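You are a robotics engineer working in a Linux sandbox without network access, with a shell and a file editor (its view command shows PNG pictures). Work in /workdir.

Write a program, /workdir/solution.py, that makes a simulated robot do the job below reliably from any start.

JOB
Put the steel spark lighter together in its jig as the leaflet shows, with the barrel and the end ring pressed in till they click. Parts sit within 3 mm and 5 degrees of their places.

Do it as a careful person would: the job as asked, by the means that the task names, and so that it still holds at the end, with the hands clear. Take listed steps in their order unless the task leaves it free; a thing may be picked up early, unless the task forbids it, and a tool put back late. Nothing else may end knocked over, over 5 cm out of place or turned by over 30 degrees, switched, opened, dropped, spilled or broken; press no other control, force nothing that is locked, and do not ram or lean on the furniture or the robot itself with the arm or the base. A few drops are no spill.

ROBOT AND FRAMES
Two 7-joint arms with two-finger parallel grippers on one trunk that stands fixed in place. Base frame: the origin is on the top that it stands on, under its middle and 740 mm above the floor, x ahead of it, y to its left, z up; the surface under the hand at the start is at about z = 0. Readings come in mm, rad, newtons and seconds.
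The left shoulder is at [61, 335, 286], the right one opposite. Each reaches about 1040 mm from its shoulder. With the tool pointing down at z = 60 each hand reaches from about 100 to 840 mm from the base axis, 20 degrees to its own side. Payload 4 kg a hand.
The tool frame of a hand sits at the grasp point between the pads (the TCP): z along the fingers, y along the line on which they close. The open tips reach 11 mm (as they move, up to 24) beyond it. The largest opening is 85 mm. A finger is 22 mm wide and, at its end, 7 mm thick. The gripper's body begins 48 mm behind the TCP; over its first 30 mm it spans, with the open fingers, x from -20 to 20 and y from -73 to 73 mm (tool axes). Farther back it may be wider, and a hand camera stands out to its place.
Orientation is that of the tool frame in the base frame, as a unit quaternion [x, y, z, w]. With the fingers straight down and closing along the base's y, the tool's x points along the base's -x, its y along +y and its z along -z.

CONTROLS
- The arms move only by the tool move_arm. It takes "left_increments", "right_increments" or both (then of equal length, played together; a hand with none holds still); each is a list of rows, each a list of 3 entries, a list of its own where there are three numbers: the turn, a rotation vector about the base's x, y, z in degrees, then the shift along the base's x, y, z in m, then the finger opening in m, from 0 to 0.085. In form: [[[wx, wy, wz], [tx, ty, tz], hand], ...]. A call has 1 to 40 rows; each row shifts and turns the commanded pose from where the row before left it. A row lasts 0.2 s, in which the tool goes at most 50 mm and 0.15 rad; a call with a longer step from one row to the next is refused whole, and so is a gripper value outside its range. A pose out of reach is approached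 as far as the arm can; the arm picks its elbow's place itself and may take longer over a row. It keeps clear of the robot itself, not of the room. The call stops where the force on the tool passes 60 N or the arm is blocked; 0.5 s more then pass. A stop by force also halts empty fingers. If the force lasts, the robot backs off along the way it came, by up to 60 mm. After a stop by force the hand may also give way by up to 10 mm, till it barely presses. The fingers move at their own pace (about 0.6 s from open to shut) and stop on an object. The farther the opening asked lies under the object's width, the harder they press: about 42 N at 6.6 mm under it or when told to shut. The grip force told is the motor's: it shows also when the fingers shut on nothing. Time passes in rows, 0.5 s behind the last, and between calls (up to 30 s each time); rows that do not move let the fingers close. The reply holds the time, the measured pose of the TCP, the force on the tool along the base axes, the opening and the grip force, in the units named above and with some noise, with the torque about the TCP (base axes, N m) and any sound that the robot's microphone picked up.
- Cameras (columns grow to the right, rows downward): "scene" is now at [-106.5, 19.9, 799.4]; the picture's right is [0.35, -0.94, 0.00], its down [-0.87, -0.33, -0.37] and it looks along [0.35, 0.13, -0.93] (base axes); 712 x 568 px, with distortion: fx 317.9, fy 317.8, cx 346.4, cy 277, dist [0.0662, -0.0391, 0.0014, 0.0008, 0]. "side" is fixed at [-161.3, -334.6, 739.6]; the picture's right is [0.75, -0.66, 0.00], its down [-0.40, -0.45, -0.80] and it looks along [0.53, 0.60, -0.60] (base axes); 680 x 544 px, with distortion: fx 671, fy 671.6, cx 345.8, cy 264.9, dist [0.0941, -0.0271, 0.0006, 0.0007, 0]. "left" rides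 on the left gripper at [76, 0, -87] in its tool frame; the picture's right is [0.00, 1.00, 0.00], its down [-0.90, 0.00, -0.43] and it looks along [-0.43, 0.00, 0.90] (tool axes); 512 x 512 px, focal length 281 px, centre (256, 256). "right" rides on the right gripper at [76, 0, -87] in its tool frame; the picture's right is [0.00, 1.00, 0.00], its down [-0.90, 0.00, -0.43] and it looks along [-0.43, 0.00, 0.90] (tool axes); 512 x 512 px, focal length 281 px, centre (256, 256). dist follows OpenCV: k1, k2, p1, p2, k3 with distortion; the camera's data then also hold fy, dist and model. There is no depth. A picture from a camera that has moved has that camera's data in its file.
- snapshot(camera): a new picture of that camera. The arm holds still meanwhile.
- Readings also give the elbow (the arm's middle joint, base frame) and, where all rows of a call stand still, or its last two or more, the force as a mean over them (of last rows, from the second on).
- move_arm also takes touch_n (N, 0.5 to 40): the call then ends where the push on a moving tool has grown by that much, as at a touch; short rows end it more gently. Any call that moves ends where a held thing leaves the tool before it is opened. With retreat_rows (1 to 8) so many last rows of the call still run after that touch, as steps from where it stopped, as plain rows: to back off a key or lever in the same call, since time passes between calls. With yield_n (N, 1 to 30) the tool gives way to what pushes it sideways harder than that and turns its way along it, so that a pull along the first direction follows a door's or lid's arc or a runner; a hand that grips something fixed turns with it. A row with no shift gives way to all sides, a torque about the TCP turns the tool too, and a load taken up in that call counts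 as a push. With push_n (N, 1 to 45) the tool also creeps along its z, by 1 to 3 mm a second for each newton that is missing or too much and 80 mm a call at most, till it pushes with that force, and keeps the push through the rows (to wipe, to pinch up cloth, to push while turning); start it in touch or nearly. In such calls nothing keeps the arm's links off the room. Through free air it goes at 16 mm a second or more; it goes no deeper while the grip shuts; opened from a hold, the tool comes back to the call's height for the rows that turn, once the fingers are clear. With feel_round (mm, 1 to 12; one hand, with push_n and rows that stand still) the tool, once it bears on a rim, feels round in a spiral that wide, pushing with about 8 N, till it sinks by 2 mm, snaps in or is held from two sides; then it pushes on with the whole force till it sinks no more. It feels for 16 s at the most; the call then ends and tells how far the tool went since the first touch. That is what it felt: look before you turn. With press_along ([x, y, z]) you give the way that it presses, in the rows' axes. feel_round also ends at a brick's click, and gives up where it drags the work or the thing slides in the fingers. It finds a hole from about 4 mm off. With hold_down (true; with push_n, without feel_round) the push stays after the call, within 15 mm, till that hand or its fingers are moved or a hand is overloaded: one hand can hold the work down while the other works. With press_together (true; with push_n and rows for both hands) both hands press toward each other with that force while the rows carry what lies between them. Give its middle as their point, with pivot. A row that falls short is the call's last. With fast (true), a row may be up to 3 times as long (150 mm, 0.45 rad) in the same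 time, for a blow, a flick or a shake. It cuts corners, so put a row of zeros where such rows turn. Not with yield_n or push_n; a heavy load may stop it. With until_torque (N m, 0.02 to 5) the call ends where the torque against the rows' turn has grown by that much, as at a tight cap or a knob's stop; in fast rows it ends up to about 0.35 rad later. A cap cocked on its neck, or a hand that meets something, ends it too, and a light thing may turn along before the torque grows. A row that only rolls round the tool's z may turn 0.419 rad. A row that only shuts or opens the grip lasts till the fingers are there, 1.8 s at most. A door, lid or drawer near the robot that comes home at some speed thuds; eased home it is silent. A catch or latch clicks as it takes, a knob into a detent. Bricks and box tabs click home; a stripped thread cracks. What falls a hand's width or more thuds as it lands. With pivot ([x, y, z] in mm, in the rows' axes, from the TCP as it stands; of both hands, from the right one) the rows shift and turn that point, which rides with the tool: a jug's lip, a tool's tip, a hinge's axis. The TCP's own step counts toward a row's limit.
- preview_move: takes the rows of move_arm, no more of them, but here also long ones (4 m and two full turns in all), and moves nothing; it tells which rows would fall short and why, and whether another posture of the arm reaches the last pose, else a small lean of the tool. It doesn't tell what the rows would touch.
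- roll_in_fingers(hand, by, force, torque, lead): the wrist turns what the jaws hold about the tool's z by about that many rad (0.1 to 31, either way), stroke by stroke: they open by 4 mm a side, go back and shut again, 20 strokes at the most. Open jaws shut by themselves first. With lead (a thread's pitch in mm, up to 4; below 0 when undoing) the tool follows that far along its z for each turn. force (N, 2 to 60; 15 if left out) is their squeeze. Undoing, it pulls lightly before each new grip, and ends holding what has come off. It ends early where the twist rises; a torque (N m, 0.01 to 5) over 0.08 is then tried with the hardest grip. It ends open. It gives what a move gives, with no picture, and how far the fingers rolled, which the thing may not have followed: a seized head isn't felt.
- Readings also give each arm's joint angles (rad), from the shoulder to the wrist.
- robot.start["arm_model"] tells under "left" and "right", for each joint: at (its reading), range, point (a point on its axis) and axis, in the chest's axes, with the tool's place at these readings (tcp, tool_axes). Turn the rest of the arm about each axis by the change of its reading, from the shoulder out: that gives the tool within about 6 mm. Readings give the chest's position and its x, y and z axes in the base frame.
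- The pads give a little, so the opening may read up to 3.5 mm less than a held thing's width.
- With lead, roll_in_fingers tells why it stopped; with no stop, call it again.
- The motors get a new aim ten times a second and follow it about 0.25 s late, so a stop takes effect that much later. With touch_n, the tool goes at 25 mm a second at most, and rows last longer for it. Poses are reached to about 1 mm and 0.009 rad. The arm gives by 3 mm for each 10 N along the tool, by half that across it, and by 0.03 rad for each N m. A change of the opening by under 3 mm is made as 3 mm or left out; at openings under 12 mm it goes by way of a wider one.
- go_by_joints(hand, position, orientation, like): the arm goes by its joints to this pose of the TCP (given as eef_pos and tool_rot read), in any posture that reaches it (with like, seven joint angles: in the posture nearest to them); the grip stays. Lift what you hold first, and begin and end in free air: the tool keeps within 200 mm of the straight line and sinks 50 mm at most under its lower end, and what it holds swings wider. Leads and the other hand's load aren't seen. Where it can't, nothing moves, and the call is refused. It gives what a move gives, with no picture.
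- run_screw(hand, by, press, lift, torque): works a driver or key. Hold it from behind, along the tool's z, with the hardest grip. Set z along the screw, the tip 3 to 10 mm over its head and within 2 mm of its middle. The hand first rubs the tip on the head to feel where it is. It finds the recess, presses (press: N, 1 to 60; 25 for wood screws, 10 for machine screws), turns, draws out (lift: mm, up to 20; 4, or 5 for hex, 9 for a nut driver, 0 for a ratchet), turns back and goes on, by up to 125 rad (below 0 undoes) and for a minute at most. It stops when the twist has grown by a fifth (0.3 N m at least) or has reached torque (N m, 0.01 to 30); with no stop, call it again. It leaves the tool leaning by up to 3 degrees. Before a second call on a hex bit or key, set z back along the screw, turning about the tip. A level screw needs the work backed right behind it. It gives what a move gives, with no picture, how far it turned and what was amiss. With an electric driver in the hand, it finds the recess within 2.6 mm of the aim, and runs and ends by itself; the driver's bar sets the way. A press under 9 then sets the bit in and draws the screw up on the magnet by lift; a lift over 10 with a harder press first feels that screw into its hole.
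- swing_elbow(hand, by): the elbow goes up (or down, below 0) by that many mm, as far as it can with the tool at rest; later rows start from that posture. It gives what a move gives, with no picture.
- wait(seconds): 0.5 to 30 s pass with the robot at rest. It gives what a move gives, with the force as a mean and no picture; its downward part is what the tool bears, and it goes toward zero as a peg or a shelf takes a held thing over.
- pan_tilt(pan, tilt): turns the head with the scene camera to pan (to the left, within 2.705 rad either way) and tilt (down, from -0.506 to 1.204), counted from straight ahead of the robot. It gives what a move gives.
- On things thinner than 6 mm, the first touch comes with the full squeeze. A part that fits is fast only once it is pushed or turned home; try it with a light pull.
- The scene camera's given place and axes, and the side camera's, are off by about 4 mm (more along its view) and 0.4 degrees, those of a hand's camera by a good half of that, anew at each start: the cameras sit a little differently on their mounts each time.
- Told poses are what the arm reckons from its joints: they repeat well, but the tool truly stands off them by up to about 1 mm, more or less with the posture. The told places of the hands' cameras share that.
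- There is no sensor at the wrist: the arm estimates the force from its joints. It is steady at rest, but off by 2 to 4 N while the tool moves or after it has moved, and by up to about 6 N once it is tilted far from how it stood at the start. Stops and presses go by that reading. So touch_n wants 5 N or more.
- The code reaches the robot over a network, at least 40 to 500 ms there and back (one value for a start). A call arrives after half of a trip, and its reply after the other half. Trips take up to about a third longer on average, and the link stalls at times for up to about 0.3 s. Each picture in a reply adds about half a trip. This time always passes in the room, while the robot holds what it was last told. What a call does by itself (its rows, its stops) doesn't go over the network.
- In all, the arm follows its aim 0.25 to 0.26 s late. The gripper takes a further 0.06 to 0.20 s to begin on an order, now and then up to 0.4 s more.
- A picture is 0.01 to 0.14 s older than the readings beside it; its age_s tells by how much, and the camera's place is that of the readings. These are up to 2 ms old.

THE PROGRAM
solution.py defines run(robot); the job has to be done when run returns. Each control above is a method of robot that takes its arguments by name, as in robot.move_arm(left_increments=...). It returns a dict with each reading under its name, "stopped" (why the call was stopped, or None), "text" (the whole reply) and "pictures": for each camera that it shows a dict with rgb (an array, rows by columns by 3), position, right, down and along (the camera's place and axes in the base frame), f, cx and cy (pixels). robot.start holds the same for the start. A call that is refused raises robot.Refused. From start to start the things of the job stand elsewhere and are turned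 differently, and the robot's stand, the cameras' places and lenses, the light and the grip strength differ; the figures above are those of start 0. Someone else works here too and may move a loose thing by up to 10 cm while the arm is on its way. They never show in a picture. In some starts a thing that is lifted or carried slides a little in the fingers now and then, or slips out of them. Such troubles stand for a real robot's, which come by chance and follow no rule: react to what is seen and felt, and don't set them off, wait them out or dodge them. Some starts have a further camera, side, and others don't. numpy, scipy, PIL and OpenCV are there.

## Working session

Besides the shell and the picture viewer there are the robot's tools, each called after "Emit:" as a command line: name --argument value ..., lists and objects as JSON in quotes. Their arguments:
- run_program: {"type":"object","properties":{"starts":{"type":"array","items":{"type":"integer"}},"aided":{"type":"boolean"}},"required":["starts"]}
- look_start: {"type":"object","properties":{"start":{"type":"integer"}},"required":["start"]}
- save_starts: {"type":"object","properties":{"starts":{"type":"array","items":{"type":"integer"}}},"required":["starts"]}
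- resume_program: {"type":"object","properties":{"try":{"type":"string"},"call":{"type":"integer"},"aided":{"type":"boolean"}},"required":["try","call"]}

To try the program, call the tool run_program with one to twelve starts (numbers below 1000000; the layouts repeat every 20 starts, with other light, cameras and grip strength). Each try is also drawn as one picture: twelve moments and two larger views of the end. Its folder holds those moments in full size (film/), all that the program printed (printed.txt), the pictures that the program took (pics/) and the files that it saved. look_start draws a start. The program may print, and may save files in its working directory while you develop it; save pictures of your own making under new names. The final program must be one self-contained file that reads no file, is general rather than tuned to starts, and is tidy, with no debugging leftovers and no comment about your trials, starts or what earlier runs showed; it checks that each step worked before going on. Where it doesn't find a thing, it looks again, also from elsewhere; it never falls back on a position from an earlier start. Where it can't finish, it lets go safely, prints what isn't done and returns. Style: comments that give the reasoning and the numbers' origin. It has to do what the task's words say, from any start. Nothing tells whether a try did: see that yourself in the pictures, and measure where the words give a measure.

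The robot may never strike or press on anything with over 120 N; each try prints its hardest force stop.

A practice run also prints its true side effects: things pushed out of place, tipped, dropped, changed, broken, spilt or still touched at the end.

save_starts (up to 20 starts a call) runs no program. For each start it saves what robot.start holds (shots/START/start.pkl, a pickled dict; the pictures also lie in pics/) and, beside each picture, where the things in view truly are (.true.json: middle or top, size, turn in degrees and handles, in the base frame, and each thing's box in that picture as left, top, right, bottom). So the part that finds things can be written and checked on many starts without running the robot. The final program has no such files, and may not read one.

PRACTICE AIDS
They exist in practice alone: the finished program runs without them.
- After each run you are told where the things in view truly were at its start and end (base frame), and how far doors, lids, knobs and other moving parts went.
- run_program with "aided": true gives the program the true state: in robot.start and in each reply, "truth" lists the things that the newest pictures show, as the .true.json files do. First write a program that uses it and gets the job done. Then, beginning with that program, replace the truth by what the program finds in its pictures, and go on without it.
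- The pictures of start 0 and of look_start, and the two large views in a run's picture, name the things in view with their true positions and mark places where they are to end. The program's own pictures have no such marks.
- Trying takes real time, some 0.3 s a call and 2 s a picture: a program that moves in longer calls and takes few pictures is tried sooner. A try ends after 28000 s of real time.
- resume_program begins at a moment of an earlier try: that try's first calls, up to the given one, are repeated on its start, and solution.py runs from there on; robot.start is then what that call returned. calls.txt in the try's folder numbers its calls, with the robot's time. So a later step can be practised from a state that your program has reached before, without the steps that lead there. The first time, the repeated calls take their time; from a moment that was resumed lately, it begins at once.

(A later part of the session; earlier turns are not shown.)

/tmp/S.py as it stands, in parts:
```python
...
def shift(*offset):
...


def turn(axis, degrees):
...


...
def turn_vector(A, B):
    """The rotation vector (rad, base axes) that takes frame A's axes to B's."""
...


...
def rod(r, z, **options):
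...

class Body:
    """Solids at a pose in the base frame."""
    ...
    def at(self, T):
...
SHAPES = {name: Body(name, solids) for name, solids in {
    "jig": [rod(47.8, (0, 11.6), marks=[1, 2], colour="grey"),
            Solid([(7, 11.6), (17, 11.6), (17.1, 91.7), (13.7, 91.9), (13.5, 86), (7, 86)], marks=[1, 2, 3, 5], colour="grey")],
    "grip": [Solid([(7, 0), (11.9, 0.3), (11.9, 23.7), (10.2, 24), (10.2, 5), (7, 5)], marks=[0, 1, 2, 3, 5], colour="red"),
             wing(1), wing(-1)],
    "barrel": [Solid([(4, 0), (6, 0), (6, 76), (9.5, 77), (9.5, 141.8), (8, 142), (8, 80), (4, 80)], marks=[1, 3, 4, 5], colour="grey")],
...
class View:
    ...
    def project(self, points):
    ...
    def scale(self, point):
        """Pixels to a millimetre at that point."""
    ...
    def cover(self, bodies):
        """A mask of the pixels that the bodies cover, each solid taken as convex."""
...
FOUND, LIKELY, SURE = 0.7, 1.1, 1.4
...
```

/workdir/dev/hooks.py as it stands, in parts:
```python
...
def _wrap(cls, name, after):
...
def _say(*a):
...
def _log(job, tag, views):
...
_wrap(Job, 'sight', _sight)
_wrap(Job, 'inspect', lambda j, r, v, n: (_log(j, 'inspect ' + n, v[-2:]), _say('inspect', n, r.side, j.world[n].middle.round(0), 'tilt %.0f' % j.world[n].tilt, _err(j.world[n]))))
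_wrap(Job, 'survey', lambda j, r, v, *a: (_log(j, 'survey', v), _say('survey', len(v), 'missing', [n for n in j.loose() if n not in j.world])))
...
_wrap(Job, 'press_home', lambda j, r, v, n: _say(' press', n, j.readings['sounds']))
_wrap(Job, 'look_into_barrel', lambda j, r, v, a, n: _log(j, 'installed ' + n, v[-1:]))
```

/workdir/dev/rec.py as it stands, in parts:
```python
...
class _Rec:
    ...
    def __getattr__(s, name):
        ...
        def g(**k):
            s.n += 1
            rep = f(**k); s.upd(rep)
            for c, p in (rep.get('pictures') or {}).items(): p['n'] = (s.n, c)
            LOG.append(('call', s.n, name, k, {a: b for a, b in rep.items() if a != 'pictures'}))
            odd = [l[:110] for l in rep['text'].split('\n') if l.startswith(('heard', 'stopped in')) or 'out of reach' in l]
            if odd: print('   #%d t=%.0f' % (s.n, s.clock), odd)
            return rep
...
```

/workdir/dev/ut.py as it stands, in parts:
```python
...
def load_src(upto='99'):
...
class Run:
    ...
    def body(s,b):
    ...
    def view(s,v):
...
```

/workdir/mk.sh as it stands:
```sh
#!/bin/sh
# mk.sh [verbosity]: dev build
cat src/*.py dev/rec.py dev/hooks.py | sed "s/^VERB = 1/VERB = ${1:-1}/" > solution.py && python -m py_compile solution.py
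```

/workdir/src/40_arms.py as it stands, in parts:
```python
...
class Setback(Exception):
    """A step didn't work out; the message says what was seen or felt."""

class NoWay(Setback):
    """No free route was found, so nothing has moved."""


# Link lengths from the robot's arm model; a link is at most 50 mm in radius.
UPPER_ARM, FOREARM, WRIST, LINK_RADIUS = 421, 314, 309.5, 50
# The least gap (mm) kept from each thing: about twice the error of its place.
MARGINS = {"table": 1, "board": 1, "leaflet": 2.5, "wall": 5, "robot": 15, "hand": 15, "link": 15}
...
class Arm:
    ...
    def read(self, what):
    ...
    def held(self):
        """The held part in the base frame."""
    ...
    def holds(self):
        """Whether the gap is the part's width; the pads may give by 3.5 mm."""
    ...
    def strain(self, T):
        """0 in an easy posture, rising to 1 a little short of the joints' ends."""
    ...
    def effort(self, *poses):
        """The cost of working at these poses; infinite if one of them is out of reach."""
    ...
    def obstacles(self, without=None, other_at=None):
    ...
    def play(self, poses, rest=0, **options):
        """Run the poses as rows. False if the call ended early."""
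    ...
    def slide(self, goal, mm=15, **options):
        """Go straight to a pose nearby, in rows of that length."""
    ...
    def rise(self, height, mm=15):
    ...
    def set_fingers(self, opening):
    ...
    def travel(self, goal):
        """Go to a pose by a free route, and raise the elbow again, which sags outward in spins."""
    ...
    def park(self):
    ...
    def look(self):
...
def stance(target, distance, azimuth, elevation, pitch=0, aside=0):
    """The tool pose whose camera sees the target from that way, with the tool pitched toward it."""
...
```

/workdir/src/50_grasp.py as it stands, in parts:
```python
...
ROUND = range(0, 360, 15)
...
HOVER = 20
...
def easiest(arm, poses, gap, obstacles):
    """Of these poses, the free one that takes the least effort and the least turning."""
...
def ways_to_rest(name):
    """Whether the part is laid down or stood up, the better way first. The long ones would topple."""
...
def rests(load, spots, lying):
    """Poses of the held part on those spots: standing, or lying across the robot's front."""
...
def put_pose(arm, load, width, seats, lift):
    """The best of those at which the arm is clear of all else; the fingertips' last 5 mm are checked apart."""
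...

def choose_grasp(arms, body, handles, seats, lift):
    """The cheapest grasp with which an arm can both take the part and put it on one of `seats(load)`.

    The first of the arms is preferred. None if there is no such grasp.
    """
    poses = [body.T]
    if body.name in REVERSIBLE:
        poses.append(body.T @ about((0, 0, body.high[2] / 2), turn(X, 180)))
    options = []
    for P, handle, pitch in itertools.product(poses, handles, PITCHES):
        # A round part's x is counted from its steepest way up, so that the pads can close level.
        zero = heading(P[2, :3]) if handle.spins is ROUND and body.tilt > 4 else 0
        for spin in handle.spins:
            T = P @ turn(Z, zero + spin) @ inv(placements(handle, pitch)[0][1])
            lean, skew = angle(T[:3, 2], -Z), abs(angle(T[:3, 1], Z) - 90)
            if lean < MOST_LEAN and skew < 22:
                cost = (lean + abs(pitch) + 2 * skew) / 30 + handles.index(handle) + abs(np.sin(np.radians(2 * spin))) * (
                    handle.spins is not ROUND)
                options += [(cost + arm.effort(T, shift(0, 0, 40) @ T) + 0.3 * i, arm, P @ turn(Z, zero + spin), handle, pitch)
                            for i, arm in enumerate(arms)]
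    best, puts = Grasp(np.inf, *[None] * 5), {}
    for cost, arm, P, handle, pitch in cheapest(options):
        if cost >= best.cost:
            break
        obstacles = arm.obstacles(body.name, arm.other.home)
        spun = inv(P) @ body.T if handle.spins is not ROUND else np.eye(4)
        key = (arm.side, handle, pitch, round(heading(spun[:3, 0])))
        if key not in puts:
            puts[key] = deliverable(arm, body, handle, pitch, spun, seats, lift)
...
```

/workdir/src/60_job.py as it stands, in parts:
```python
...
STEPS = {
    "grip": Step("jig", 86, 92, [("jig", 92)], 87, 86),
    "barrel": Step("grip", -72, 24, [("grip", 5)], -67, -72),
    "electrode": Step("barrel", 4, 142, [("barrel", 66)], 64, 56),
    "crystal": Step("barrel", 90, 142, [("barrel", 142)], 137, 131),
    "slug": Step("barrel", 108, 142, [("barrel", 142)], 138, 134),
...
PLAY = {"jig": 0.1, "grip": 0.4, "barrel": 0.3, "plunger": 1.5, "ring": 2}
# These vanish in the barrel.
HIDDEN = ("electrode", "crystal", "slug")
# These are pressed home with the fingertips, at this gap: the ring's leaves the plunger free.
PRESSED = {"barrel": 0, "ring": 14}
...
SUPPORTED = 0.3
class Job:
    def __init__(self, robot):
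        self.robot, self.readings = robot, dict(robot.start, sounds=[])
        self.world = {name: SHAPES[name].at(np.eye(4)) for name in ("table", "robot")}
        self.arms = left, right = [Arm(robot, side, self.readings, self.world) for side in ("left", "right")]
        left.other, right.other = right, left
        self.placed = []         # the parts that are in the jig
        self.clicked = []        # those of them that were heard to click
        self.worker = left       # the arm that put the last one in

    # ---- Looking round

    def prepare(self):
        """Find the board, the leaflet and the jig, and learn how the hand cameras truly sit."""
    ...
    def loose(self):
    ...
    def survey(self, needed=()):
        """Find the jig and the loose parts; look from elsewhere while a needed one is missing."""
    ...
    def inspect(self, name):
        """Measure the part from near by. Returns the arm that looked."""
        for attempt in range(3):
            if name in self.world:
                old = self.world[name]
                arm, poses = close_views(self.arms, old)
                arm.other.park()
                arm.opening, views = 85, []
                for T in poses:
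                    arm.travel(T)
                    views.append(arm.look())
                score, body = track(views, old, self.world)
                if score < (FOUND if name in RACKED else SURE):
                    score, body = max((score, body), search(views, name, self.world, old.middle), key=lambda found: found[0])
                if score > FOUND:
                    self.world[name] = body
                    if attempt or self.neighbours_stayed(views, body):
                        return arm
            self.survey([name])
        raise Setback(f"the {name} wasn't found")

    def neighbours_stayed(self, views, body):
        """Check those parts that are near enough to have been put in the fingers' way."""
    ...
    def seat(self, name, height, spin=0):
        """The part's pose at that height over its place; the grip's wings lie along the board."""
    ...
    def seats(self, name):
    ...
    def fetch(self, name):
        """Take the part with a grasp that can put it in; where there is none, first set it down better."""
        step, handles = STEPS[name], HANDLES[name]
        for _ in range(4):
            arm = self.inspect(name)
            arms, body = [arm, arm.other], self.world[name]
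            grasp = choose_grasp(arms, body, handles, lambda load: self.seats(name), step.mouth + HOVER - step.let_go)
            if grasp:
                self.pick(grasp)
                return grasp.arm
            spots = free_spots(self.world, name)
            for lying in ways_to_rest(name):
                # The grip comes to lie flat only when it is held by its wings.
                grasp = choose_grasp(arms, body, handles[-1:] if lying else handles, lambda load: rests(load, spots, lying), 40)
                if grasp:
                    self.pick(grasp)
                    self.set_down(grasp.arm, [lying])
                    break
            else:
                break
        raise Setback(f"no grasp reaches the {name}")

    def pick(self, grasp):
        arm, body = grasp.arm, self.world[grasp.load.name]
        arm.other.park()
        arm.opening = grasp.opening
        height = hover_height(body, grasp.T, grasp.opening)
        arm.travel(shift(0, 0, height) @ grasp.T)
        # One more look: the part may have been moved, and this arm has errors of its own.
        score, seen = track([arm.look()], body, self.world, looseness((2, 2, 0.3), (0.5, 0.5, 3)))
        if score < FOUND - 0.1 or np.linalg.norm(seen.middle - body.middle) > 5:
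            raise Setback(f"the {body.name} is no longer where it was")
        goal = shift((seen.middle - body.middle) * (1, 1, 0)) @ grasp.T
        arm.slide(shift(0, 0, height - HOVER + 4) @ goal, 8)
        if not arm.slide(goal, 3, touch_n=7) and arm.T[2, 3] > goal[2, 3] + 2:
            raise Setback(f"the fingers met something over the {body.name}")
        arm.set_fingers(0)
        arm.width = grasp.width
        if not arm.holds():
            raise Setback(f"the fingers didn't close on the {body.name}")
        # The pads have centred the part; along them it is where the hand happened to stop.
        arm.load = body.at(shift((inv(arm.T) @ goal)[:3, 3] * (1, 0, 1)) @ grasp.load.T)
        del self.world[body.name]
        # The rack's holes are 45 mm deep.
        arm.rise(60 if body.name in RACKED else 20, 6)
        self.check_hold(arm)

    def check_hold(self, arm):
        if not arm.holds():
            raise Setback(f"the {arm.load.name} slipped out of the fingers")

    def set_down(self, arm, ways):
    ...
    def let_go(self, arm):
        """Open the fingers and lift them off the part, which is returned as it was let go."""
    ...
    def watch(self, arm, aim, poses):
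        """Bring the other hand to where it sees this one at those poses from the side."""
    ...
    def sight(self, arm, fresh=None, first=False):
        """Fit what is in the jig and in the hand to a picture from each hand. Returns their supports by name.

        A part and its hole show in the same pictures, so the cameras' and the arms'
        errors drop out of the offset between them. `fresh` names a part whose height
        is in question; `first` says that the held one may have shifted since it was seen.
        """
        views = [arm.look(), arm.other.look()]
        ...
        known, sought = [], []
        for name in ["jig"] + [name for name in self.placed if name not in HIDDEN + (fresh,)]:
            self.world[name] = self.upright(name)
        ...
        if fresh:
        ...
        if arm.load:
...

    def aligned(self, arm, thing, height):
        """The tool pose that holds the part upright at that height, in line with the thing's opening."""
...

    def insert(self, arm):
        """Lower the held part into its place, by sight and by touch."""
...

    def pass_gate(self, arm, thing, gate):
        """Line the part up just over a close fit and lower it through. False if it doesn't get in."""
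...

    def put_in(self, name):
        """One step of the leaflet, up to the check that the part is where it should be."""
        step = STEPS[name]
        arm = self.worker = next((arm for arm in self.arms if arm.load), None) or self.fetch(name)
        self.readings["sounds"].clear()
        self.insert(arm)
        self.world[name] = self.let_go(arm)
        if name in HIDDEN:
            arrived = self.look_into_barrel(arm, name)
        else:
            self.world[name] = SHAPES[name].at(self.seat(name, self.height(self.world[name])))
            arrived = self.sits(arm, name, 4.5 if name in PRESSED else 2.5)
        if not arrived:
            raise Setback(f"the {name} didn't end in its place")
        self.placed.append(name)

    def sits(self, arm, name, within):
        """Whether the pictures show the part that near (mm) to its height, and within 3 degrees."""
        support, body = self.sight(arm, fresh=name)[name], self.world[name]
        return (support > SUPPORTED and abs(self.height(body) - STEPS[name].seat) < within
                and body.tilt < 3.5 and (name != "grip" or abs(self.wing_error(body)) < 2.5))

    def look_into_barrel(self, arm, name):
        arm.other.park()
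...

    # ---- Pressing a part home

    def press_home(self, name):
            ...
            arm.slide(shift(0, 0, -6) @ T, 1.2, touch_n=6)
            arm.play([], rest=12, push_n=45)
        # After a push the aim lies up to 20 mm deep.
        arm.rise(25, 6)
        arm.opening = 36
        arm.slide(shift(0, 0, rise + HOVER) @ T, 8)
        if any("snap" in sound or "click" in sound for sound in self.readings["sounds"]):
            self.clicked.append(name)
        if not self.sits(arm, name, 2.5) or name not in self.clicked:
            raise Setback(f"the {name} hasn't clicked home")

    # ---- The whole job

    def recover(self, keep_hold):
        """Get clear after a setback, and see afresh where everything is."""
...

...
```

View /workdir/a.png

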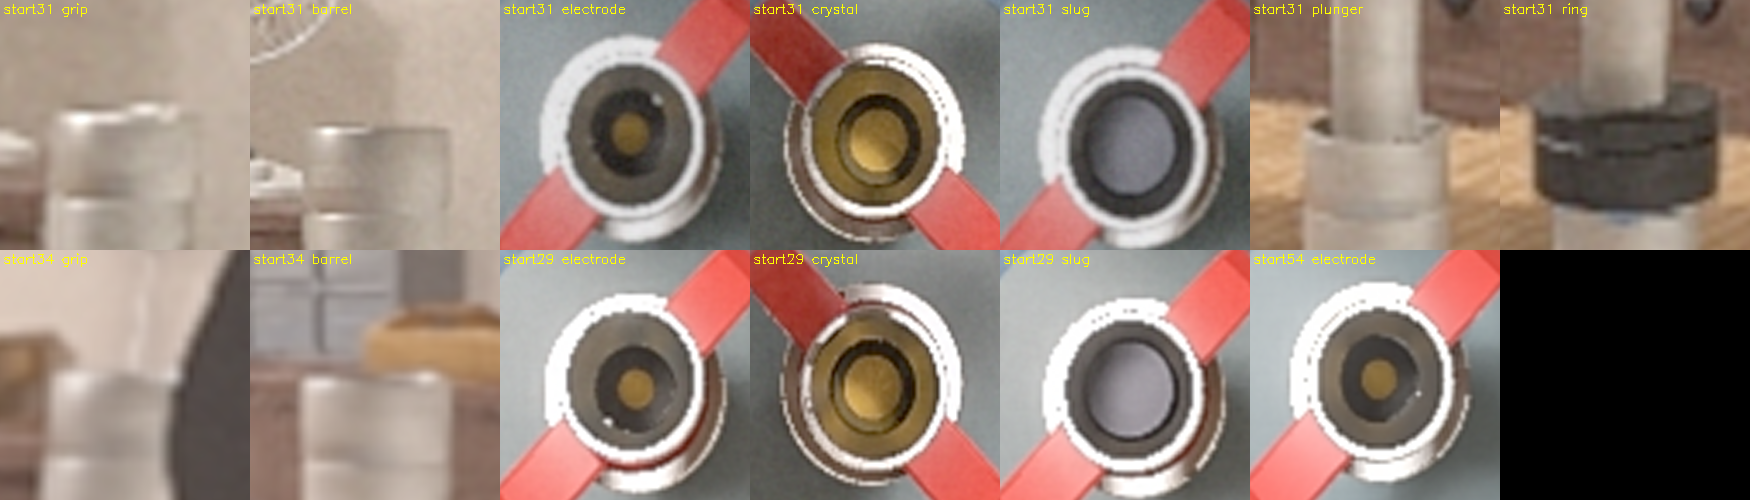

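```bash
cd /workdir && cat > t15.py <<'EOF'
from dev.ut import *
S=load_src()
for d in sys.argv[1:]:
    R=Run(S,d); out=d[-8:]
    for e in R.L:
        if e[0]=='scene' and e[1].startswith('inst') and e[1][10:] in S.HIDDEN:
            W={b[0]:R.body(b) for b in e[4]}; V=R.view(e[3][0]); b=W['barrel']
            m=V.cover([S.Body('m',[S.rod(7,(141,142))],b.T)])
            out+='  %s y %.3f'%(e[1][10:14],cv2.mean(V.colours['yellow'],m)[0])
            c=V.project(b.top); yy,xx=np.mgrid[:512,:512]; rr=np.hypot(xx-c[0],yy-c[1])/V.scale(b.top)
            r,g,bb=np.moveaxis(np.log(cv2.GaussianBlur(V.rgb,(0,0),.8)+6),2,0); gr=g-(r+bb)/2-V.tint[1]+.02; w=r-bb-V.tint[0]-.48
            out+=' g%s w%s'%(np.percentile(gr[rr<6.5],[50,96]),np.percentile(w[rr<6.5],[50,96]))
    print(out)
EOF
python t15.py 012_start31 013_start29 013_start54; python calls.py 012_start31 84 91;  python calls.py 013_start29 84 90
```

```text
_start31  elec y 0.078 g[0.   0.21] w[0.17 0.95]  crys y 0.830 g[0.2 0.3] w[0.88 1.16]  slug y 0.000 g[-0.05 -0.01] w[-0.11  0.06]
_start29  elec y 0.080 g[0.02 0.21] w[0.13 0.93]  crys y 0.800 g[0.19 0.3 ] w[0.83 1.15]  slug y 0.000 g[-0.05 -0.01] w[-0.14 -0.01]
_start54  elec y 0.067 g[-0.    0.19] w[0.19 0.9 ]
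84 t199.4 l 10 ask [ 0.    0.   49.59] w [ 0. -0.  0.] err [-0.4   0.7   0.51] p [365.4  19.9 222.9] F [-0.6, -0.2, -0.6] gap 30.8 {} 
87 t202.6 l 3 ask [0. 0. 0.] w [0. 0. 0.] err [ 0.   0.1 -0.5] p [365.4  20.  222.4] F [-0.6, -0.2, -0.7] gap 0.0 {} 
88 t204.5 l 6 ask [ -0.31   0.12 -17.  ] w [-0.4 -0.4 -0.2] err [ 0.01 -0.12 -0.1 ] p [365.1  20.  205.3] F [-0.4, -0.6, 0.3] gap 0.0 {} 
89 t206.5 l 6 ask [ 0.05 -0.07 -7.93] w [-0.1  0.   0.1] err [ 0.05 -0.33  0.43] p [365.2  19.6 197.8] F [-0.1, -0.3, 1.4] gap 0.0 {'touch_n': 6} 
90 t209.5 l 12 ask [  0.03   0.03 -10.05] w [-0.1  0.  -0.1] err [ 0.27 -0.73  4.35] p [365.5  18.9 192.1] F [-0.7, -0.3, 1.1] gap 0.0 {'touch_n': 6} STOP
91 t212.6 l 12 ask [0. 0. 0.] w [0. 0. 0.] err [ 1.  -1.3 -1.6] p [366.5  17.6 190.5] F [-5.2, 5.7, 44.6] gap 0.0 {'push_n': 45} 
84 t202.9 l 9 ask [  0.24  -0.4  -20.86] w [-0.  -0.1 -0.5] err [-0.24 -0.2  -0.24] p [365.4 -29.9 200.6] F [0.9, 1.0, -0.6] gap 0.0 {} 
85 t204.7 l 5 ask [ 0.04 -0.02 -3.93] w [-0. -0.  0.] err [-0.14  0.12  0.23] p [365.3 -29.8 196.9] F [0.7, 0.9, -0.8] gap 0.0 {'touch_n': 6} 
86 t207.7 l 12 ask [  0.07  -0.05 -10.  ] w [-0.  -0.1  0. ] err [ 0.43 -0.45  5.  ] p [365.8 -30.3 191.9] F [0.6, 1.4, 0.1] gap 0.0 {'touch_n': 6} STOP
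87 t210.8 l 12 ask [0. 0. 0.] w [0. 0. 0.] err [ 0.7 -1.8 -1.7] p [366.5 -32.1 190.2] F [-6.5, 8.5, 45.3] gap 0.0 {'push_n': 45} 
88 t213.2 l 8 ask [ 0.  0. 25.] w [0. 0. 0.] err [ -0.9   1.4 -24.6] p [365.6 -30.7 190.6] F [0.3, 1.1, 1.8] gap 0.0 {} 
89 t215.3 l 7 ask [-0.04  0.72 30.29] w [ 0.2  0.  -0. ] err [ 0.24  0.48 -0.09] p [365.8 -29.5 220.8] F [-0.6, 0.7, -1.3] gap 36.0 {} 
```

```bash
cd /workdir && python - <<'EOF'
p='src/40_arms.py'; s=open(p).read()
s=s.replace('''class NoWay(Setback):
    """No free route was found, so nothing has moved."""
''','''class NoWay(Setback):
    """No free route was found, so nothing has moved."""


class Slip(Setback):
    """The held part has left the fingers."""
''')
open(p,'w').write(s)

p='src/50_grasp.py'; s=open(p).read()
s=s.replace('''def choose_grasp(arms, body, handles, seats, lift):
    """The cheapest grasp with which an arm can both take the part and put it on one of `seats(load)`.

    The first of the arms is preferred. None if there is no such grasp.
    """''','''def choose_grasp(arms, body, handles, seats, lift, tried=()):
    """The cheapest grasp with which an arm can both take the part and put it on one of `seats(load)`.

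    The first of the arms is preferred, and so is a grasp unlike those `tried`
    before. None if there is no such grasp.
    """''')
s=s.replace('''                options += [(cost + arm.effort(T, shift(0, 0, 40) @ T) + 0.3 * i, arm, P @ turn(Z, zero + spin), handle, pitch)
                            for i, arm in enumerate(arms)]
''','''                for i, arm in enumerate(arms):
                    repeats = sum(g.arm is arm and np.linalg.norm(turn_vector(g.T, T)) < 0.6 for g in tried)
                    total = cost + arm.effort(T, shift(0, 0, 40) @ T) + 0.3 * i + 0.4 * repeats
                    options.append((total, arm, P @ turn(Z, zero + spin), handle, pitch))
''')
open(p,'w').write(s)

p='src/60_job.py'; s=open(p).read()
s=s.replace('''# These vanish in the barrel.
HIDDEN = ("electrode", "crystal", "slug")
''','''# These vanish in the barrel. Seen from above, the bore's share of yellow tells which one lies
# on top: 0.07 for the electrode's brass core, 0.8 for the crystal, none for the slug.
HIDDEN = {"electrode": (0.015, 0.2), "crystal": (0.2, 1), "slug": (0, 0.015)}
''')
s=s.replace("if name not in HIDDEN + (fresh,)]","if name not in (*HIDDEN, fresh)]")
s=s.replace('''        self.worker = left       # the arm that put the last one in
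''','''        self.worker = left       # the arm that put the last one in
        self.taken = None        # the last part taken, as it lay
        self.tried = []          # the grasps used in the present step
''')
s=s.replace("lambda load: self.seats(name), step.mouth + HOVER - step.let_go)","lambda load: self.seats(name), step.mouth + HOVER - step.let_go, self.tried)")
s=s.replace("lambda load: rests(load, spots, lying), 40)\n                if grasp:","lambda load: rests(load, spots, lying), 40, self.tried)\n                if grasp:")
s=s.replace('''        arm, body = grasp.arm, self.world[grasp.load.name]
        arm.other.park()
''','''        arm, body = grasp.arm, self.world[grasp.load.name]
        self.tried.append(grasp)
        arm.other.park()
''')
s=s.replace('''        del self.world[body.name]
''','''        self.taken = self.world.pop(body.name)
''')
s=s.replace('''raise Setback(f"the {arm.load.name} slipped out of the fingers")''','''raise Slip(f"the {arm.load.name} slipped out of the fingers")''')
a=s.index('    def insert(self, arm):'); b=s.index('    def pass_gate(')
s=s[:a]+'''    def carry_over(self, arm):
        """Bring the held part over the jig, and the other hand beside it."""
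        name = arm.load.name
        step = STEPS[name]
        lift = step.mouth + HOVER - step.let_go
        T = put_pose(arm, arm.load, arm.width, self.seats(name), lift)[1]
        if T is None:
            raise Setback(f"the {name} can't be put in as it is held")
        arm.other.park()
        arm.travel(shift(0, 0, lift) @ T)
        self.watch(arm, self.world[step.base].top, [T, arm.T])

    def insert(self, arm):
        """Lower the held part into its place, by sight and by touch."""
        name = arm.load.name
        step = STEPS[name]
        for _ in range(3):
            self.check_hold(arm)
            supports = self.sight(arm, first=True)
            self.check_hold(arm)
            if min(supports[name], supports[step.base]) < SUPPORTED:
                raise Setback(f"the {name} or the {step.base} doesn't show where it should")
            arm.slide(self.aligned(arm, step.gates[0][0], step.mouth + 8), 5, touch_n=6)
            if all(any(self.pass_gate(arm, *gate) for _ in range(2)) for gate in step.gates):
                return
            arm.rise(step.mouth + HOVER - self.height(arm.held), 6)
        raise Setback(f"the {name} didn't go in")

'''+s[b:]
a=s.index('    def put_in(self, name):'); b=s.index('    def sits(')
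s=s[:a]+'''    def put_in(self, name):
        """One step of the leaflet, up to the check that the part is where it should be."""
        arm = self.worker = next((arm for arm in self.arms if arm.load), None) or self.fetch(name)
        self.readings["sounds"].clear()
        self.carry_over(arm)
        try:
            self.insert(arm)
            height = self.height(arm.held)
        except Slip:
            # What slips out over its hole may well fall into its place.
            height = STEPS[name].seat
        self.let_go(arm)
        if name in HIDDEN:
            # A part that is nowhere round the jig is in the barrel, even if the light doesn't show it there.
            arrived = self.shows_in_barrel(arm, name) or not self.inspect(name)
        else:
            self.world[name] = SHAPES[name].at(self.seat(name, height))
            arrived = self.sits(arm, name, 4.5 if name in PRESSED else 2.5)
        if not arrived:
            raise Setback(f"the {name} didn't end in its place")
        self.placed.append(name)

'''+s[b:]
a=s.index('    def look_into_barrel('); b=s.index('    # ---- Pressing a part home')
s=s[:a]+'''    def shows_in_barrel(self, arm, name):
        """Look straight down the bore, from as near as the fingertips allow."""
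        arm.other.park()
        arm.opening, barrel = 85, self.world["barrel"]
        arm.travel(easiest(arm, [stance(barrel.top, 135, azimuth, 90) for azimuth in ROUND], 85, arm.obstacles()))
        view = arm.look()
        bore = view.cover([Body("bore", [rod(7, (-1, 0))], shift(barrel.top))])
        return HIDDEN[name][0] <= cv2.mean(view.colours["yellow"], bore)[0] <= HIDDEN[name][1]

'''+s[b:]
s=s.replace('''        """Measure the part from near by. Returns the arm that looked."""''','''        """Measure the part from near by. Returns the arm that looked, or None if the part isn't found."""''')
s=s.replace('''            self.survey([name])
        raise Setback(f"the {name} wasn't found")
''','''            self.survey([name])
        self.world.pop(name, None)
        return None
''')
s=s.replace('''            arm = self.inspect(name)
            arms, body''','''            arm = self.inspect(name)
            if not arm:
                raise Setback(f"the {name} wasn't found")
            arms, body''')
s=s.replace('''            arm.play([], rest=12, push_n=45)
        # After a push the aim lies up to 20 mm deep.
        arm.rise(25, 6)
''','''            arm.play([], rest=12, push_n=45)
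            if not self.heard_click():
                # The force may read 4 N high; 4 mm more add 7 N, which keeps under the arm's stop at 60 N.
                arm.rise(-4, 1)
        # After a push the aim lies up to 30 mm deep.
        arm.rise(30, 6)
''')
s=s.replace('''        if any("snap" in sound or "click" in sound for sound in self.readings["sounds"]):
            self.clicked.append(name)
        if not self.sits(arm, name, 2.5) or name not in self.clicked:
            raise Setback(f"the {name} hasn't clicked home")
''','''        if not (self.sits(arm, name, 2.5) and self.heard_click()):
            raise Setback(f"the {name} hasn't clicked home")

    def heard_click(self):
        return any("snap" in sound or "click" in sound for sound in self.readings["sounds"])
''')
s=s.replace('''        self.clicked = []        # those of them that were heard to click
''','')
a=s.index('    def recover(self')
s=s[:a]+'''    def get_clear(self):
        """Lift both hands out of the work, and let go of what is pinched but not held."""
        for arm in self.arms:
            if arm.load and not arm.holds():
                # Its old place is the first at which it will be sought.
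                arm.load, self.world[self.taken.name] = None, self.taken
            if arm.opening == 0 and not arm.load:
                arm.set_fingers(min(arm.gap + 12, 85))
        for arm in self.arms:
            # The longest part needs the hand at 300 mm to be clear of the jig; far out the arm can't get as high.
            lifts = [z for z in range(0, int(300 - arm.T[2, 3]), 10) if arm.strain(shift(0, 0, z) @ arm.T) < 1.1]
            arm.rise(max(lifts, default=0), 12)

    def unload(self):
        for arm in self.arms:
            if arm.load:
                self.set_down(arm, ways_to_rest(arm.load.name))

    def persist(self, action, name):
        """Try a step up to eight times, each from a fresh survey. A hold that has failed twice is given up."""
        self.tried = []
        for attempt in range(8):
            try:
                if attempt:
                    self.get_clear()
                    self.survey()
                if attempt % 2 == 0:
                    self.unload()
                return action(name)
            except (Setback, self.robot.Refused) as setback:
                print(f"Setback with the {name}: {setback}.")
        raise Setback(f"the {name} couldn't be put in its place")

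    def work(self):
        self.prepare()
        self.survey(self.loose())
        for name in STEPS:
            self.persist(self.put_in, name)
            if name in PRESSED:
                self.persist(self.press_home, name)
        # The plunger rests on the hidden parts, so its height vouches for them.
        amiss = [name for name in STEPS if name not in HIDDEN and not self.sits(self.worker, name, 3)]
        if amiss:
            raise Setback(f"the last pictures don't show the {' and the '.join(amiss)} in place")

    def finish(self):
        """Put down what is still held, and take the hands away."""
        for action in [self.get_clear, self.unload] + [arm.park for arm in self.arms]:
            try:
                action()
            except (Setback, self.robot.Refused) as setback:
                print(f"While clearing away: {setback}.")


def run(robot):
    job = Job(robot)
    try:
        job.work()
        print("The lighter is put together, and the barrel and the ring have clicked.")
    except (Setback, robot.Refused) as setback:
        print(f"Not done: {setback}. Not in the jig: {', '.join(n for n in STEPS if n not in job.placed) or 'nothing'}.")
    job.finish()
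'''
open(p,'w').write(s)

p='dev/hooks.py'; s=open(p).read()
s=s.replace("_wrap(Job, 'look_into_barrel', lambda j, r, v, a, n: _log(j, 'installed ' + n, v[-1:]))","""_wrap(Job, 'shows_in_barrel', lambda j, r, v, a, n: (_log(j, 'installed ' + n, v[-1:]), _say(' bore', n, r, '%.3f' % cv2.mean(v[-1].colours['yellow'], v[-1].cover([Body('b', [rod(7, (-1, 0))], shift(j.world['barrel'].top))]))[0])))
_wrap(Job, 'set_down', lambda j, r, v, a, w: _say(' set down', a.side, w, 'F', a.read('force')))""")
s=s.replace("_wrap(Job, 'inspect', lambda j, r, v, n: (_log","_wrap(Job, 'inspect', lambda j, r, v, n: _say('inspect', n, 'NOT FOUND') if not r else (_log")
open(p,'w').write(s)
p='dev/rec.py'; s=open(p).read()
s=s.replace("if l.startswith(('heard', 'stopped in')) or 'out of reach' in l]","if (l.startswith(('heard', 'stopped in')) or 'out of reach' in l) and 'as was asked' not in l and 'snap' not in l]")
open(p,'w').write(s)
EOF
./mk.sh 1 && echo ok
```

```text
ok
```

Emit:
run_program --starts '[61,63,67,70]' --aided true

```text
start 61: the program ran to its end; ended at 389 s after 129 calls; force stops 0; side effects: none; picture: runs/017_start61/film.png
truly, at the start (base frame, mm): finger grip middle [208.0, 187.0, 12.0], turned 90.0 degrees; long electrode middle [418.0, 178.0, 54.0], turned -90.0 degrees; piezo crystal middle [486.0, 68.0, 9.0], turned -84.0 degrees; striker slug middle [374.0, -244.0, 18.0], turned 158.0 degrees; push plunger middle [380.0, -54.0, 37.0], turned 80.0 degrees; steel barrel middle [417.0, 118.0, 82.0], turned -90.0 degrees; end ring middle [290.0, -167.0, 17.0], turned 58.0 degrees; upright jig middle [365.0, 20.0, 57.0], turned -90.0 degrees; spark lighter leaflet middle [617.0, 28.0, 133.0], turned -89.0 degrees; spark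 lighter board middle [355.0, 20.0, 28.0], turned -90.0 degrees
truly, at the end (base frame, mm): finger grip middle [365.0, 20.0, 109.0], turned 90.0 degrees; long electrode middle [418.0, 178.0, 54.0], turned -90.0 degrees; piezo crystal middle [486.0, 68.0, 9.0], turned -84.0 degrees; striker slug middle [374.0, -244.0, 18.0], turned 158.0 degrees; push plunger middle [380.0, -54.0, 37.0], turned 80.0 degrees; steel barrel middle [365.0, 20.0, 96.0], turned -102.0 degrees; end ring middle [290.0, -167.0, 17.0], turned 58.0 degrees
#29 t86 survey 2 missing []
#35 t108 inspect grip right [207. 187.  11.] tilt 91 e[-0.7 -0.1 -0.5]/90
#41 t124  pick right cost 3.9 lean 2 pitch 90 gap 65.6
#46 t141  set down right [True] F [-0.2 -1.1 -0.7]
#50 t147 inspect grip right [283. 172.  23.] tilt 89 e[-1.1  0.3  0.2]/90
#57 t169  pick left cost 8.4 lean 44 pitch 45 gap 66.0
#69 t200  gate ('jig', 92) True h 86.8 F [-0.6 -0.2  2.5] looks 1
#73 t204  sight grip h 86.2 off [ 0.8  -0.18] tilt 0.6 wing 0.1 sup [0.62 0.61] e[ 0.3 -0.1  0.1]/0
#78 t222 inspect barrel left [418. 118.  82.] tilt 0 e[0.9 0.  0.4]/0
#84 t238  pick left cost 0.0 lean 0 pitch 0 gap 18.8
#99 t278  gate ('grip', 5) True h -70.2 F [-0.1 -1.   2.5] looks 1
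#103 t282  sight barrel h -70.0 off [ 0.13 -0.29] tilt 0.1 wing 0.2 sup [0.64 0.57 0.69] e[ 0.8 -0.8  1. ]/0
#111 t300  sight barrel h -71.1 off [ 0.18 -0.09] tilt 0.1 wing 0.6 sup [0.64 0.58 0.69] e[ 1.4 -0.7  0.8]/0
#111 t300  press barrel ['heard: snap']
Setback with the electrode: the right hand has no free way.
Setback with the electrode: the right hand has no free way.
Setback with the electrode: the right hand has no free way.
Setback with the electrode: the right hand has no free way.
Setback with the electrode: the right hand has no free way.
Setback with the electrode: the right hand has no free way.
Setback with the electrode: the right hand has no free way.
Setback with the electrode: the right hand has no free way.
Not done: the electrode couldn't be put in its place. Not in the jig: electrode, crystal, slug, plunger, ring.
END t=389 calls=129 cpu=85

start 63: the program ran to its end; ended at 738 s after 256 calls; force stops 0; side effects: sg plunger is still touched; picture: runs/017_start63/film.png
truly, at the start (base frame, mm): finger grip middle [494.0, 193.0, 12.0], turned -90.0 degrees; long electrode middle [418.0, 178.0, 54.0], turned -90.0 degrees; piezo crystal middle [290.0, 9.0, 20.0], turned -53.0 degrees; striker slug middle [343.0, -188.0, 18.0], turned 151.0 degrees; push plunger middle [439.0, -173.0, 37.0], turned -172.0 degrees; steel barrel middle [417.0, 118.0, 82.0], turned -90.0 degrees; end ring middle [367.0, 118.0, 17.0], turned 92.0 degrees; upright jig middle [365.0, 20.0, 57.0], turned -90.0 degrees; spark lighter leaflet middle [603.0, 50.0, 133.0], turned -90.0 degrees; spark lighter board middle [355.0, 20.0, 28.0], turned -90.0 degrees
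truly, at the end (base frame, mm): finger grip middle [338.0, 529.0, 223.0], turned 135.0 degrees; long electrode middle [336.0, 529.0, 186.0], turned -82.0 degrees; piezo crystal middle [339.0, 530.0, 238.0], turned -17.0 degrees; striker slug middle [338.0, 529.0, 254.0], turned -141.0 degrees; push plunger middle [340.0, 530.0, 301.0], turned -125.0 degrees; steel barrel middle [337.0, 529.0, 210.0], turned -60.0 degrees; end ring middle [367.0, 118.0, 17.0], turned 91.0 degrees
 0.4  0.7 -0.1]/90
#41 t129  pick right cost 9.1 lean 17 pitch 100 gap 64.7
#46 t146  set down right [True] F [-2.   0.4 -0.3]
#50 t153 inspect grip right [281. 170.  23.] tilt 91 e[-0.6 -0.6 -0.4]/90
#57 t175  pick left cost 8.4 lean 46 pitch 45 gap 65.5
#69 t202  gate ('jig', 92) True h 86.5 F [0.  1.1 1.2] looks 2
#73 t206  sight grip h 86.4 off [0.3  0.43] tilt 0.2 wing -0.7 sup [0.62 0.6 ] e[0.1 0.7 0.3]/0
#78 t224 inspect barrel left [417. 118.  82.] tilt 0 e[ 0.3  0.4 -0. ]/0
#84 t239  pick left cost 0.0 lean 0 pitch 0 gap 18.8
#100 t280  gate ('grip', 5) True h -70.1 F [-1.8  0.5  5.7] looks 1
#104 t285  sight barrel h -70.0 off [ 0.02 -0.32] tilt 0.1 wing -0.2 sup [0.63 0.54 0.64] e[0.2 0.2 1. ]/0
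#112 t301  sight barrel h -71.0 off [-0.07  0.1 ] tilt 0.3 wing -0.6 sup [0.64 0.54 0.64] e[0.9 0.3 1. ]/0
#112 t301  press barrel ['heard: snap']
#117 t328 inspect electrode left [418. 178.  54.] tilt 0 e[-0.   0.4 -0.2]/1
#123 t342  pick left cost 0.7 lean 0 pitch 0 gap 13.9
#138 t372  gate ('barrel', 66) True h 64.3 F [-2.  -0.6  1.1] looks 2
#143 t386  bore electrode True 0.078
#148 t399 inspect crystal right [289.   9.  19.] tilt 0 e[-0.6 -0.3 -0.8]/0
#154 t416  pick right cost 1.2 lean 0 pitch 0 gap 13.9
#166 t455  gate ('barrel', 142) True h 136.5 F [-0.4  0.2  2.6] looks 2
#171 t477  bore crystal True 0.761
#176 t491 inspect slug left [ 343. -188.   18.] tilt 0 e[0.5 0.5 0. ]/0
#182 t505  pick left cost 0.0 lean 0 pitch 0 gap 13.6
#196 t531  gate ('barrel', 142) True h 138.0 F [-1.1  0.   1.3] looks 2
#201 t544  bore slug True 0.000
#206 t556 inspect plunger right [ 439. -173.   37.] tilt 0 e[-0.3 -0.3  0.3]/0
#213 t578  pick left cost 0.3 lean 0 pitch 0 gap 10.7
#225 t632  gate ('barrel', 142) False h 135.8 F [-1.7 -0.6  2.5] looks 1
#234 t649  gate ('barrel', 142) False h 133.8 F [-0.1 -0.7  2.1] looks 1
Setback with the plunger: the plunger or the barrel doesn't show where it should.
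Setback with the plunger: the right hand has no free way.
Setback with the plunger: the right hand has no free way.
Setback with the plunger: the right hand has no free way.
Setback with the plunger: the right hand has no free way.
Setback with the plunger: the right hand has no free way.
Setback with the plunger: the right hand has no free way.
Setback with the plunger: the right hand has no free way.
Not done: the plunger couldn't be put in its place. Not in the jig: plunger, ring.
While clearing away: the right hand has no free way.
END t=737 calls=256 cpu=153

start 67: the program ran to its end; ended at 2011 s after 725 calls; force stops 0; side effects: none; picture: runs/017_start67/film.png
truly, at the start (base frame, mm): finger grip middle [251.0, 335.0, 23.0], turned -35.0 degrees; long electrode middle [318.0, 278.0, 54.0], turned -90.0 degrees; piezo crystal middle [161.0, 47.0, 20.0], turned -103.0 degrees; striker slug middle [357.0, 9.0, 18.0], turned -102.0 degrees; push plunger middle [402.0, 116.0, 15.0], turned 85.0 degrees; steel barrel middle [317.0, 218.0, 82.0], turned -90.0 degrees; end ring middle [339.0, 158.0, 17.0], turned 9.0 degrees; spark lighter leaflet middle [516.0, 82.0, 133.0], turned -89.0 degrees; upright jig middle [265.0, 120.0, 57.0], turned -90.0 degrees; spark lighter board middle [255.0, 120.0, 28.0], turned -90.0 degrees
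truly, at the end (base frame, mm): finger grip middle [265.0, 120.0, 109.0], turned -85.0 degrees; long electrode middle [265.0, 120.0, 72.0], turned -118.0 degrees; piezo crystal middle [265.0, 120.0, 124.0], turned -105.0 degrees; striker slug middle [265.0, 120.0, 140.0], turned -86.0 degrees; push plunger middle [265.0, 120.0, 177.0], turned -71.0 degrees; steel barrel middle [265.0, 120.0, 96.0], turned -113.0 degrees; end ring middle [265.0, 120.0, 165.0], turned 9.0 degrees
F [ 0.9 -1.7 -0.9]
#556 t1558 inspect plunger left [220. 270.  17.] tilt 91 e[1.2 0.6 0. ]/92
#563 t1587  pick right cost 7.2 lean 1 pitch 90 gap 10.8
#568 t1599  set down right [True] F [-0.9 -1.3  0.9]
#573 t1613 inspect plunger left [220. 270.  17.] tilt 91 e[ 1.4 -0.2  0.5]/92
#580 t1641  pick right cost 7.6 lean 1 pitch 90 gap 10.8
#586 t1656  set down right [True] F [-0.8  1.3  0.2]
#591 t1670 inspect plunger left [220. 270.  17.] tilt 94 e[ 1.6  0.9 -0.7]/92
#598 t1699  pick right cost 8.6 lean 6 pitch 100 gap 10.8
#604 t1720  set down right [True] F [ 0.9 -0.8  0.5]
Setback with the plunger: no grasp reaches the plunger.
#611 t1739 survey 2 missing []
#616 t1755 inspect plunger right [184.  20.  18.] tilt 93 e[-1.2 -0.2  0.6]/92
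#622 t1778  pick right cost 9.1 lean 7 pitch 100 gap 10.8
#627 t1791  set down right [True] F [ 2.4  0.5 -0.7]
#631 t1796 inspect plunger right [183.  20.  18.] tilt 94 e[-1.1  0.2  0.7]/92
#638 t1827  pick left cost 7.0 lean 4 pitch 90 gap 10.8
#643 t1843  set down left [True] F [-0.7  0.2 -0.5]
#647 t1848 inspect plunger left [185. -80.  17.] tilt 91 e[ 1.1 -0.1  0.2]/92
#653 t1863  pick left cost 10.0 lean 46 pitch 45 gap 10.8
#668 t1895  gate ('barrel', 142) True h 124.6 F [0.1 0.6 7.1] looks 1
#672 t1900  sight plunger h 124.4 off [1.2  0.35] tilt 2.1 wing 5.3 sup [0.59 0.57 0.62 0.6 ] e[ 1.5  0.1 -0.2]/0
#677 t1914 inspect ring right [338. 158.  17.] tilt 0 e[-0.8 -0.1  0. ]/0
#683 t1928  pick right cost 0.5 lean 0 pitch 0 gap 24.5
#696 t1955  gate ('plunger', 168) True h 161.1 F [0.3 0.1 0.9] looks 1
#701 t1964  gate ('barrel', 142) True h 135.8 F [ 1.5 -0.6  3.2] looks 1
#705 t1968  sight ring h 135.4 off [-0.31  0.31] tilt 0.7 wing 5.2 sup [0.62 0.58 0.56 0.62 0.72] e[-0.6 -0.3  0.3]/0
#713 t1988  sight ring h 134.4 off [-0.4  -0.37] tilt 0.5 wing 5.2 sup [0.62 0.54 0.57 0.66 0.68] e[-0.7 -0.3  0.4]/0
#713 t1988  press ring ['heard: snap']
#715 t1988  sight grip h 86.2 off [0.36 0.16] tilt 0.3 wing 5.1 sup [0.62 0.57 0.66 0.68 0.53] e[-0.8 -0.3  0.2]/0
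#717 t1988  sight barrel h -72.0 off [-0.23  1.15] tilt 0.4 wing 5.2 sup [0.62 0.53 0.65 0.68 0.57] e[-0.7  0.7  0.1]/0
#719 t1988  sight plunger h 125.3 off [-0.89 -0.27] tilt 0.5 wing 5.1 sup [0.62 0.53 0.59 0.68 0.65] e[-1.1  0.  -0.2]/0
#721 t1988  sight ring h 134.3 off [-0.69 -0.85] tilt 0.7 wing 5.1 sup [0.62 0.54 0.58 0.66 0.68] e[-0.9 -0.2  0.3]/0
Not done: the last pictures don't show the grip in place. Not in the jig: nothing.
END t=2010 calls=725 cpu=334

start 70: the program did not end by itself; ended at 580 s after 259 calls; force stops 0; side effects: sg plunger is still touched; picture: runs/017_start70/film.png
truly, at the start (base frame, mm): finger grip middle [330.0, 115.0, 23.0], turned -5.0 degrees; long electrode middle [418.0, 78.0, 54.0], turned -90.0 degrees; piezo crystal middle [302.0, -4.0, 20.0], turned -138.0 degrees; striker slug middle [495.0, -299.0, 7.0], turned -22.0 degrees; push plunger middle [502.0, -215.0, 13.0], turned -70.0 degrees; steel barrel middle [417.0, 18.0, 82.0], turned -90.0 degrees; end ring middle [226.0, -210.0, 12.0], turned 153.0 degrees; upright jig middle [365.0, -80.0, 57.0], turned -90.0 degrees; spark lighter board middle [355.0, -80.0, 28.0], turned -90.0 degrees; spark lighter leaflet middle [619.0, -97.0, 133.0], turned -90.0 degrees
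truly, at the end (base frame, mm): finger grip middle [365.0, -79.0, 137.0], turned 88.0 degrees; long electrode middle [365.0, -79.0, 100.0], turned -105.0 degrees; piezo crystal middle [364.0, -78.0, 152.0], turned -115.0 degrees; striker slug middle [365.0, -78.0, 168.0], turned 78.0 degrees; push plunger middle [364.0, -78.0, 213.0], turned -80.0 degrees; steel barrel middle [365.0, -79.0, 124.0], turned -86.0 degrees; end ring middle [226.0, -210.0, 12.0], turned 153.0 degrees; upright jig middle [365.0, -80.0, 57.0], turned -90.0 degrees; spark lighter board middle [355.0, -80.0, 28.0], turned -90.0 degrees; spark lighter leaflet middle [619.0, -97.0, 133.0], turned -90.0 degrees
#30 t78 survey 2 missing []
#35 t98 inspect grip right [328. 115.  23.] tilt 0 e[-2.2 -0.2 -0.4]/0
#41 t112  pick right cost 0.4 lean 0 pitch 0 gap 24.0
#54 t136  gate ('jig', 92) True h 86.6 F [ 0.  -0.3  2.9] looks 1
#58 t140  sight grip h 86.5 off [ 0.62 -0.41] tilt 0.1 wing -0.4 sup [0.61 0.52] e[-1.8  0.   0.4]/0
#63 t151 inspect barrel right [415.  19.  82.] tilt 0 e[-2.1  0.6  0.1]/0
#69 t164  pick right cost 0.0 lean 0 pitch 0 gap 18.8
#85 t200  gate ('grip', 5) True h -70.4 F [0.5 0.3 2.4] looks 1
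#89 t204  sight barrel h -70.0 off [-0.48  0.04] tilt 0.2 wing -1.0 sup [0.6  0.55 0.65] e[-1.9  0.2  1.2]/0
#97 t218  sight barrel h -71.2 off [-0.39  0.17] tilt 0.3 wing -0.9 sup [0.6  0.56 0.65] e[-1.3  0.6  1. ]/0
#97 t218  press barrel ['heard: snap']
#102 t231 inspect electrode left [419.  77.  54.] tilt 1 e[ 1.4 -0.6 -0.2]/1
#108 t244  pick left cost 0.6 lean 1 pitch 0 gap 14.0
#122 t273  gate ('barrel', 66) True h 62.8 F [-0.7 -0.8  2.1] looks 2
#127 t284  bore electrode True 0.076
#131 t289 inspect crystal left [303.  -5.  20.] tilt 0 e[ 1.4 -0.7  0. ]/0
#137 t303  pick left cost 1.1 lean 10 pitch 10 gap 14.0
#148 t320  gate ('barrel', 142) True h 136.5 F [-0.5  0.1  2.3] looks 2
#153 t331  bore crystal True 0.467
#158 t343 inspect slug right [ 493. -298.    7.] tilt 0 e[-2.3  1.3  0.1]/0
#165 t366  pick right cost 2.7 lean 0 pitch 0 gap 14.0
   #166 t=368 ['stopped in row 7 (right hand): the held thing left the tool; the commanded pose is now the measured one']
Setback with the slug: on its way the arm was stopped in row 7 (right hand): the held thing left the tool; the commanded pose is now the measured one.
#173 t385 survey 2 missing []
#178 t398 inspect slug right [ 496. -335.    7.] tilt 0 e[-1.8  1.3  0.2]/180
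#184 t413  pick right cost 0.9 lean 0 pitch 0 gap 13.6
#195 t432  gate ('barrel', 142) True h 137.6 F [ 1.2 -0.4  0.3] looks 2
#200 t444  bore slug True 0.001
#205 t452 inspect plunger right [ 500. -214.   13.] tilt 75 e[-2.4  1.2  0. ]/76
#212 t480  pick left cost 5.2 lean 25 pitch 100 gap 10.8
#217 t498  set down left [True] F [-0.1  0.7 -0.1]
#222 t511 inspect plunger right [280.  23.  17.] tilt 92 e[-1.6 -0.2  0.5]/92
#228 t533  pick right cost 8.6 lean 37 pitch 55 gap 10.8
#247 t563  gate ('barrel', 142) False h 133.9 F [-1.8 -0.5  0. ] looks 3
#257 t577  gate ('barrel', 142) False h 134.1 F [-1.5 -0.8  0.1] looks 2
```

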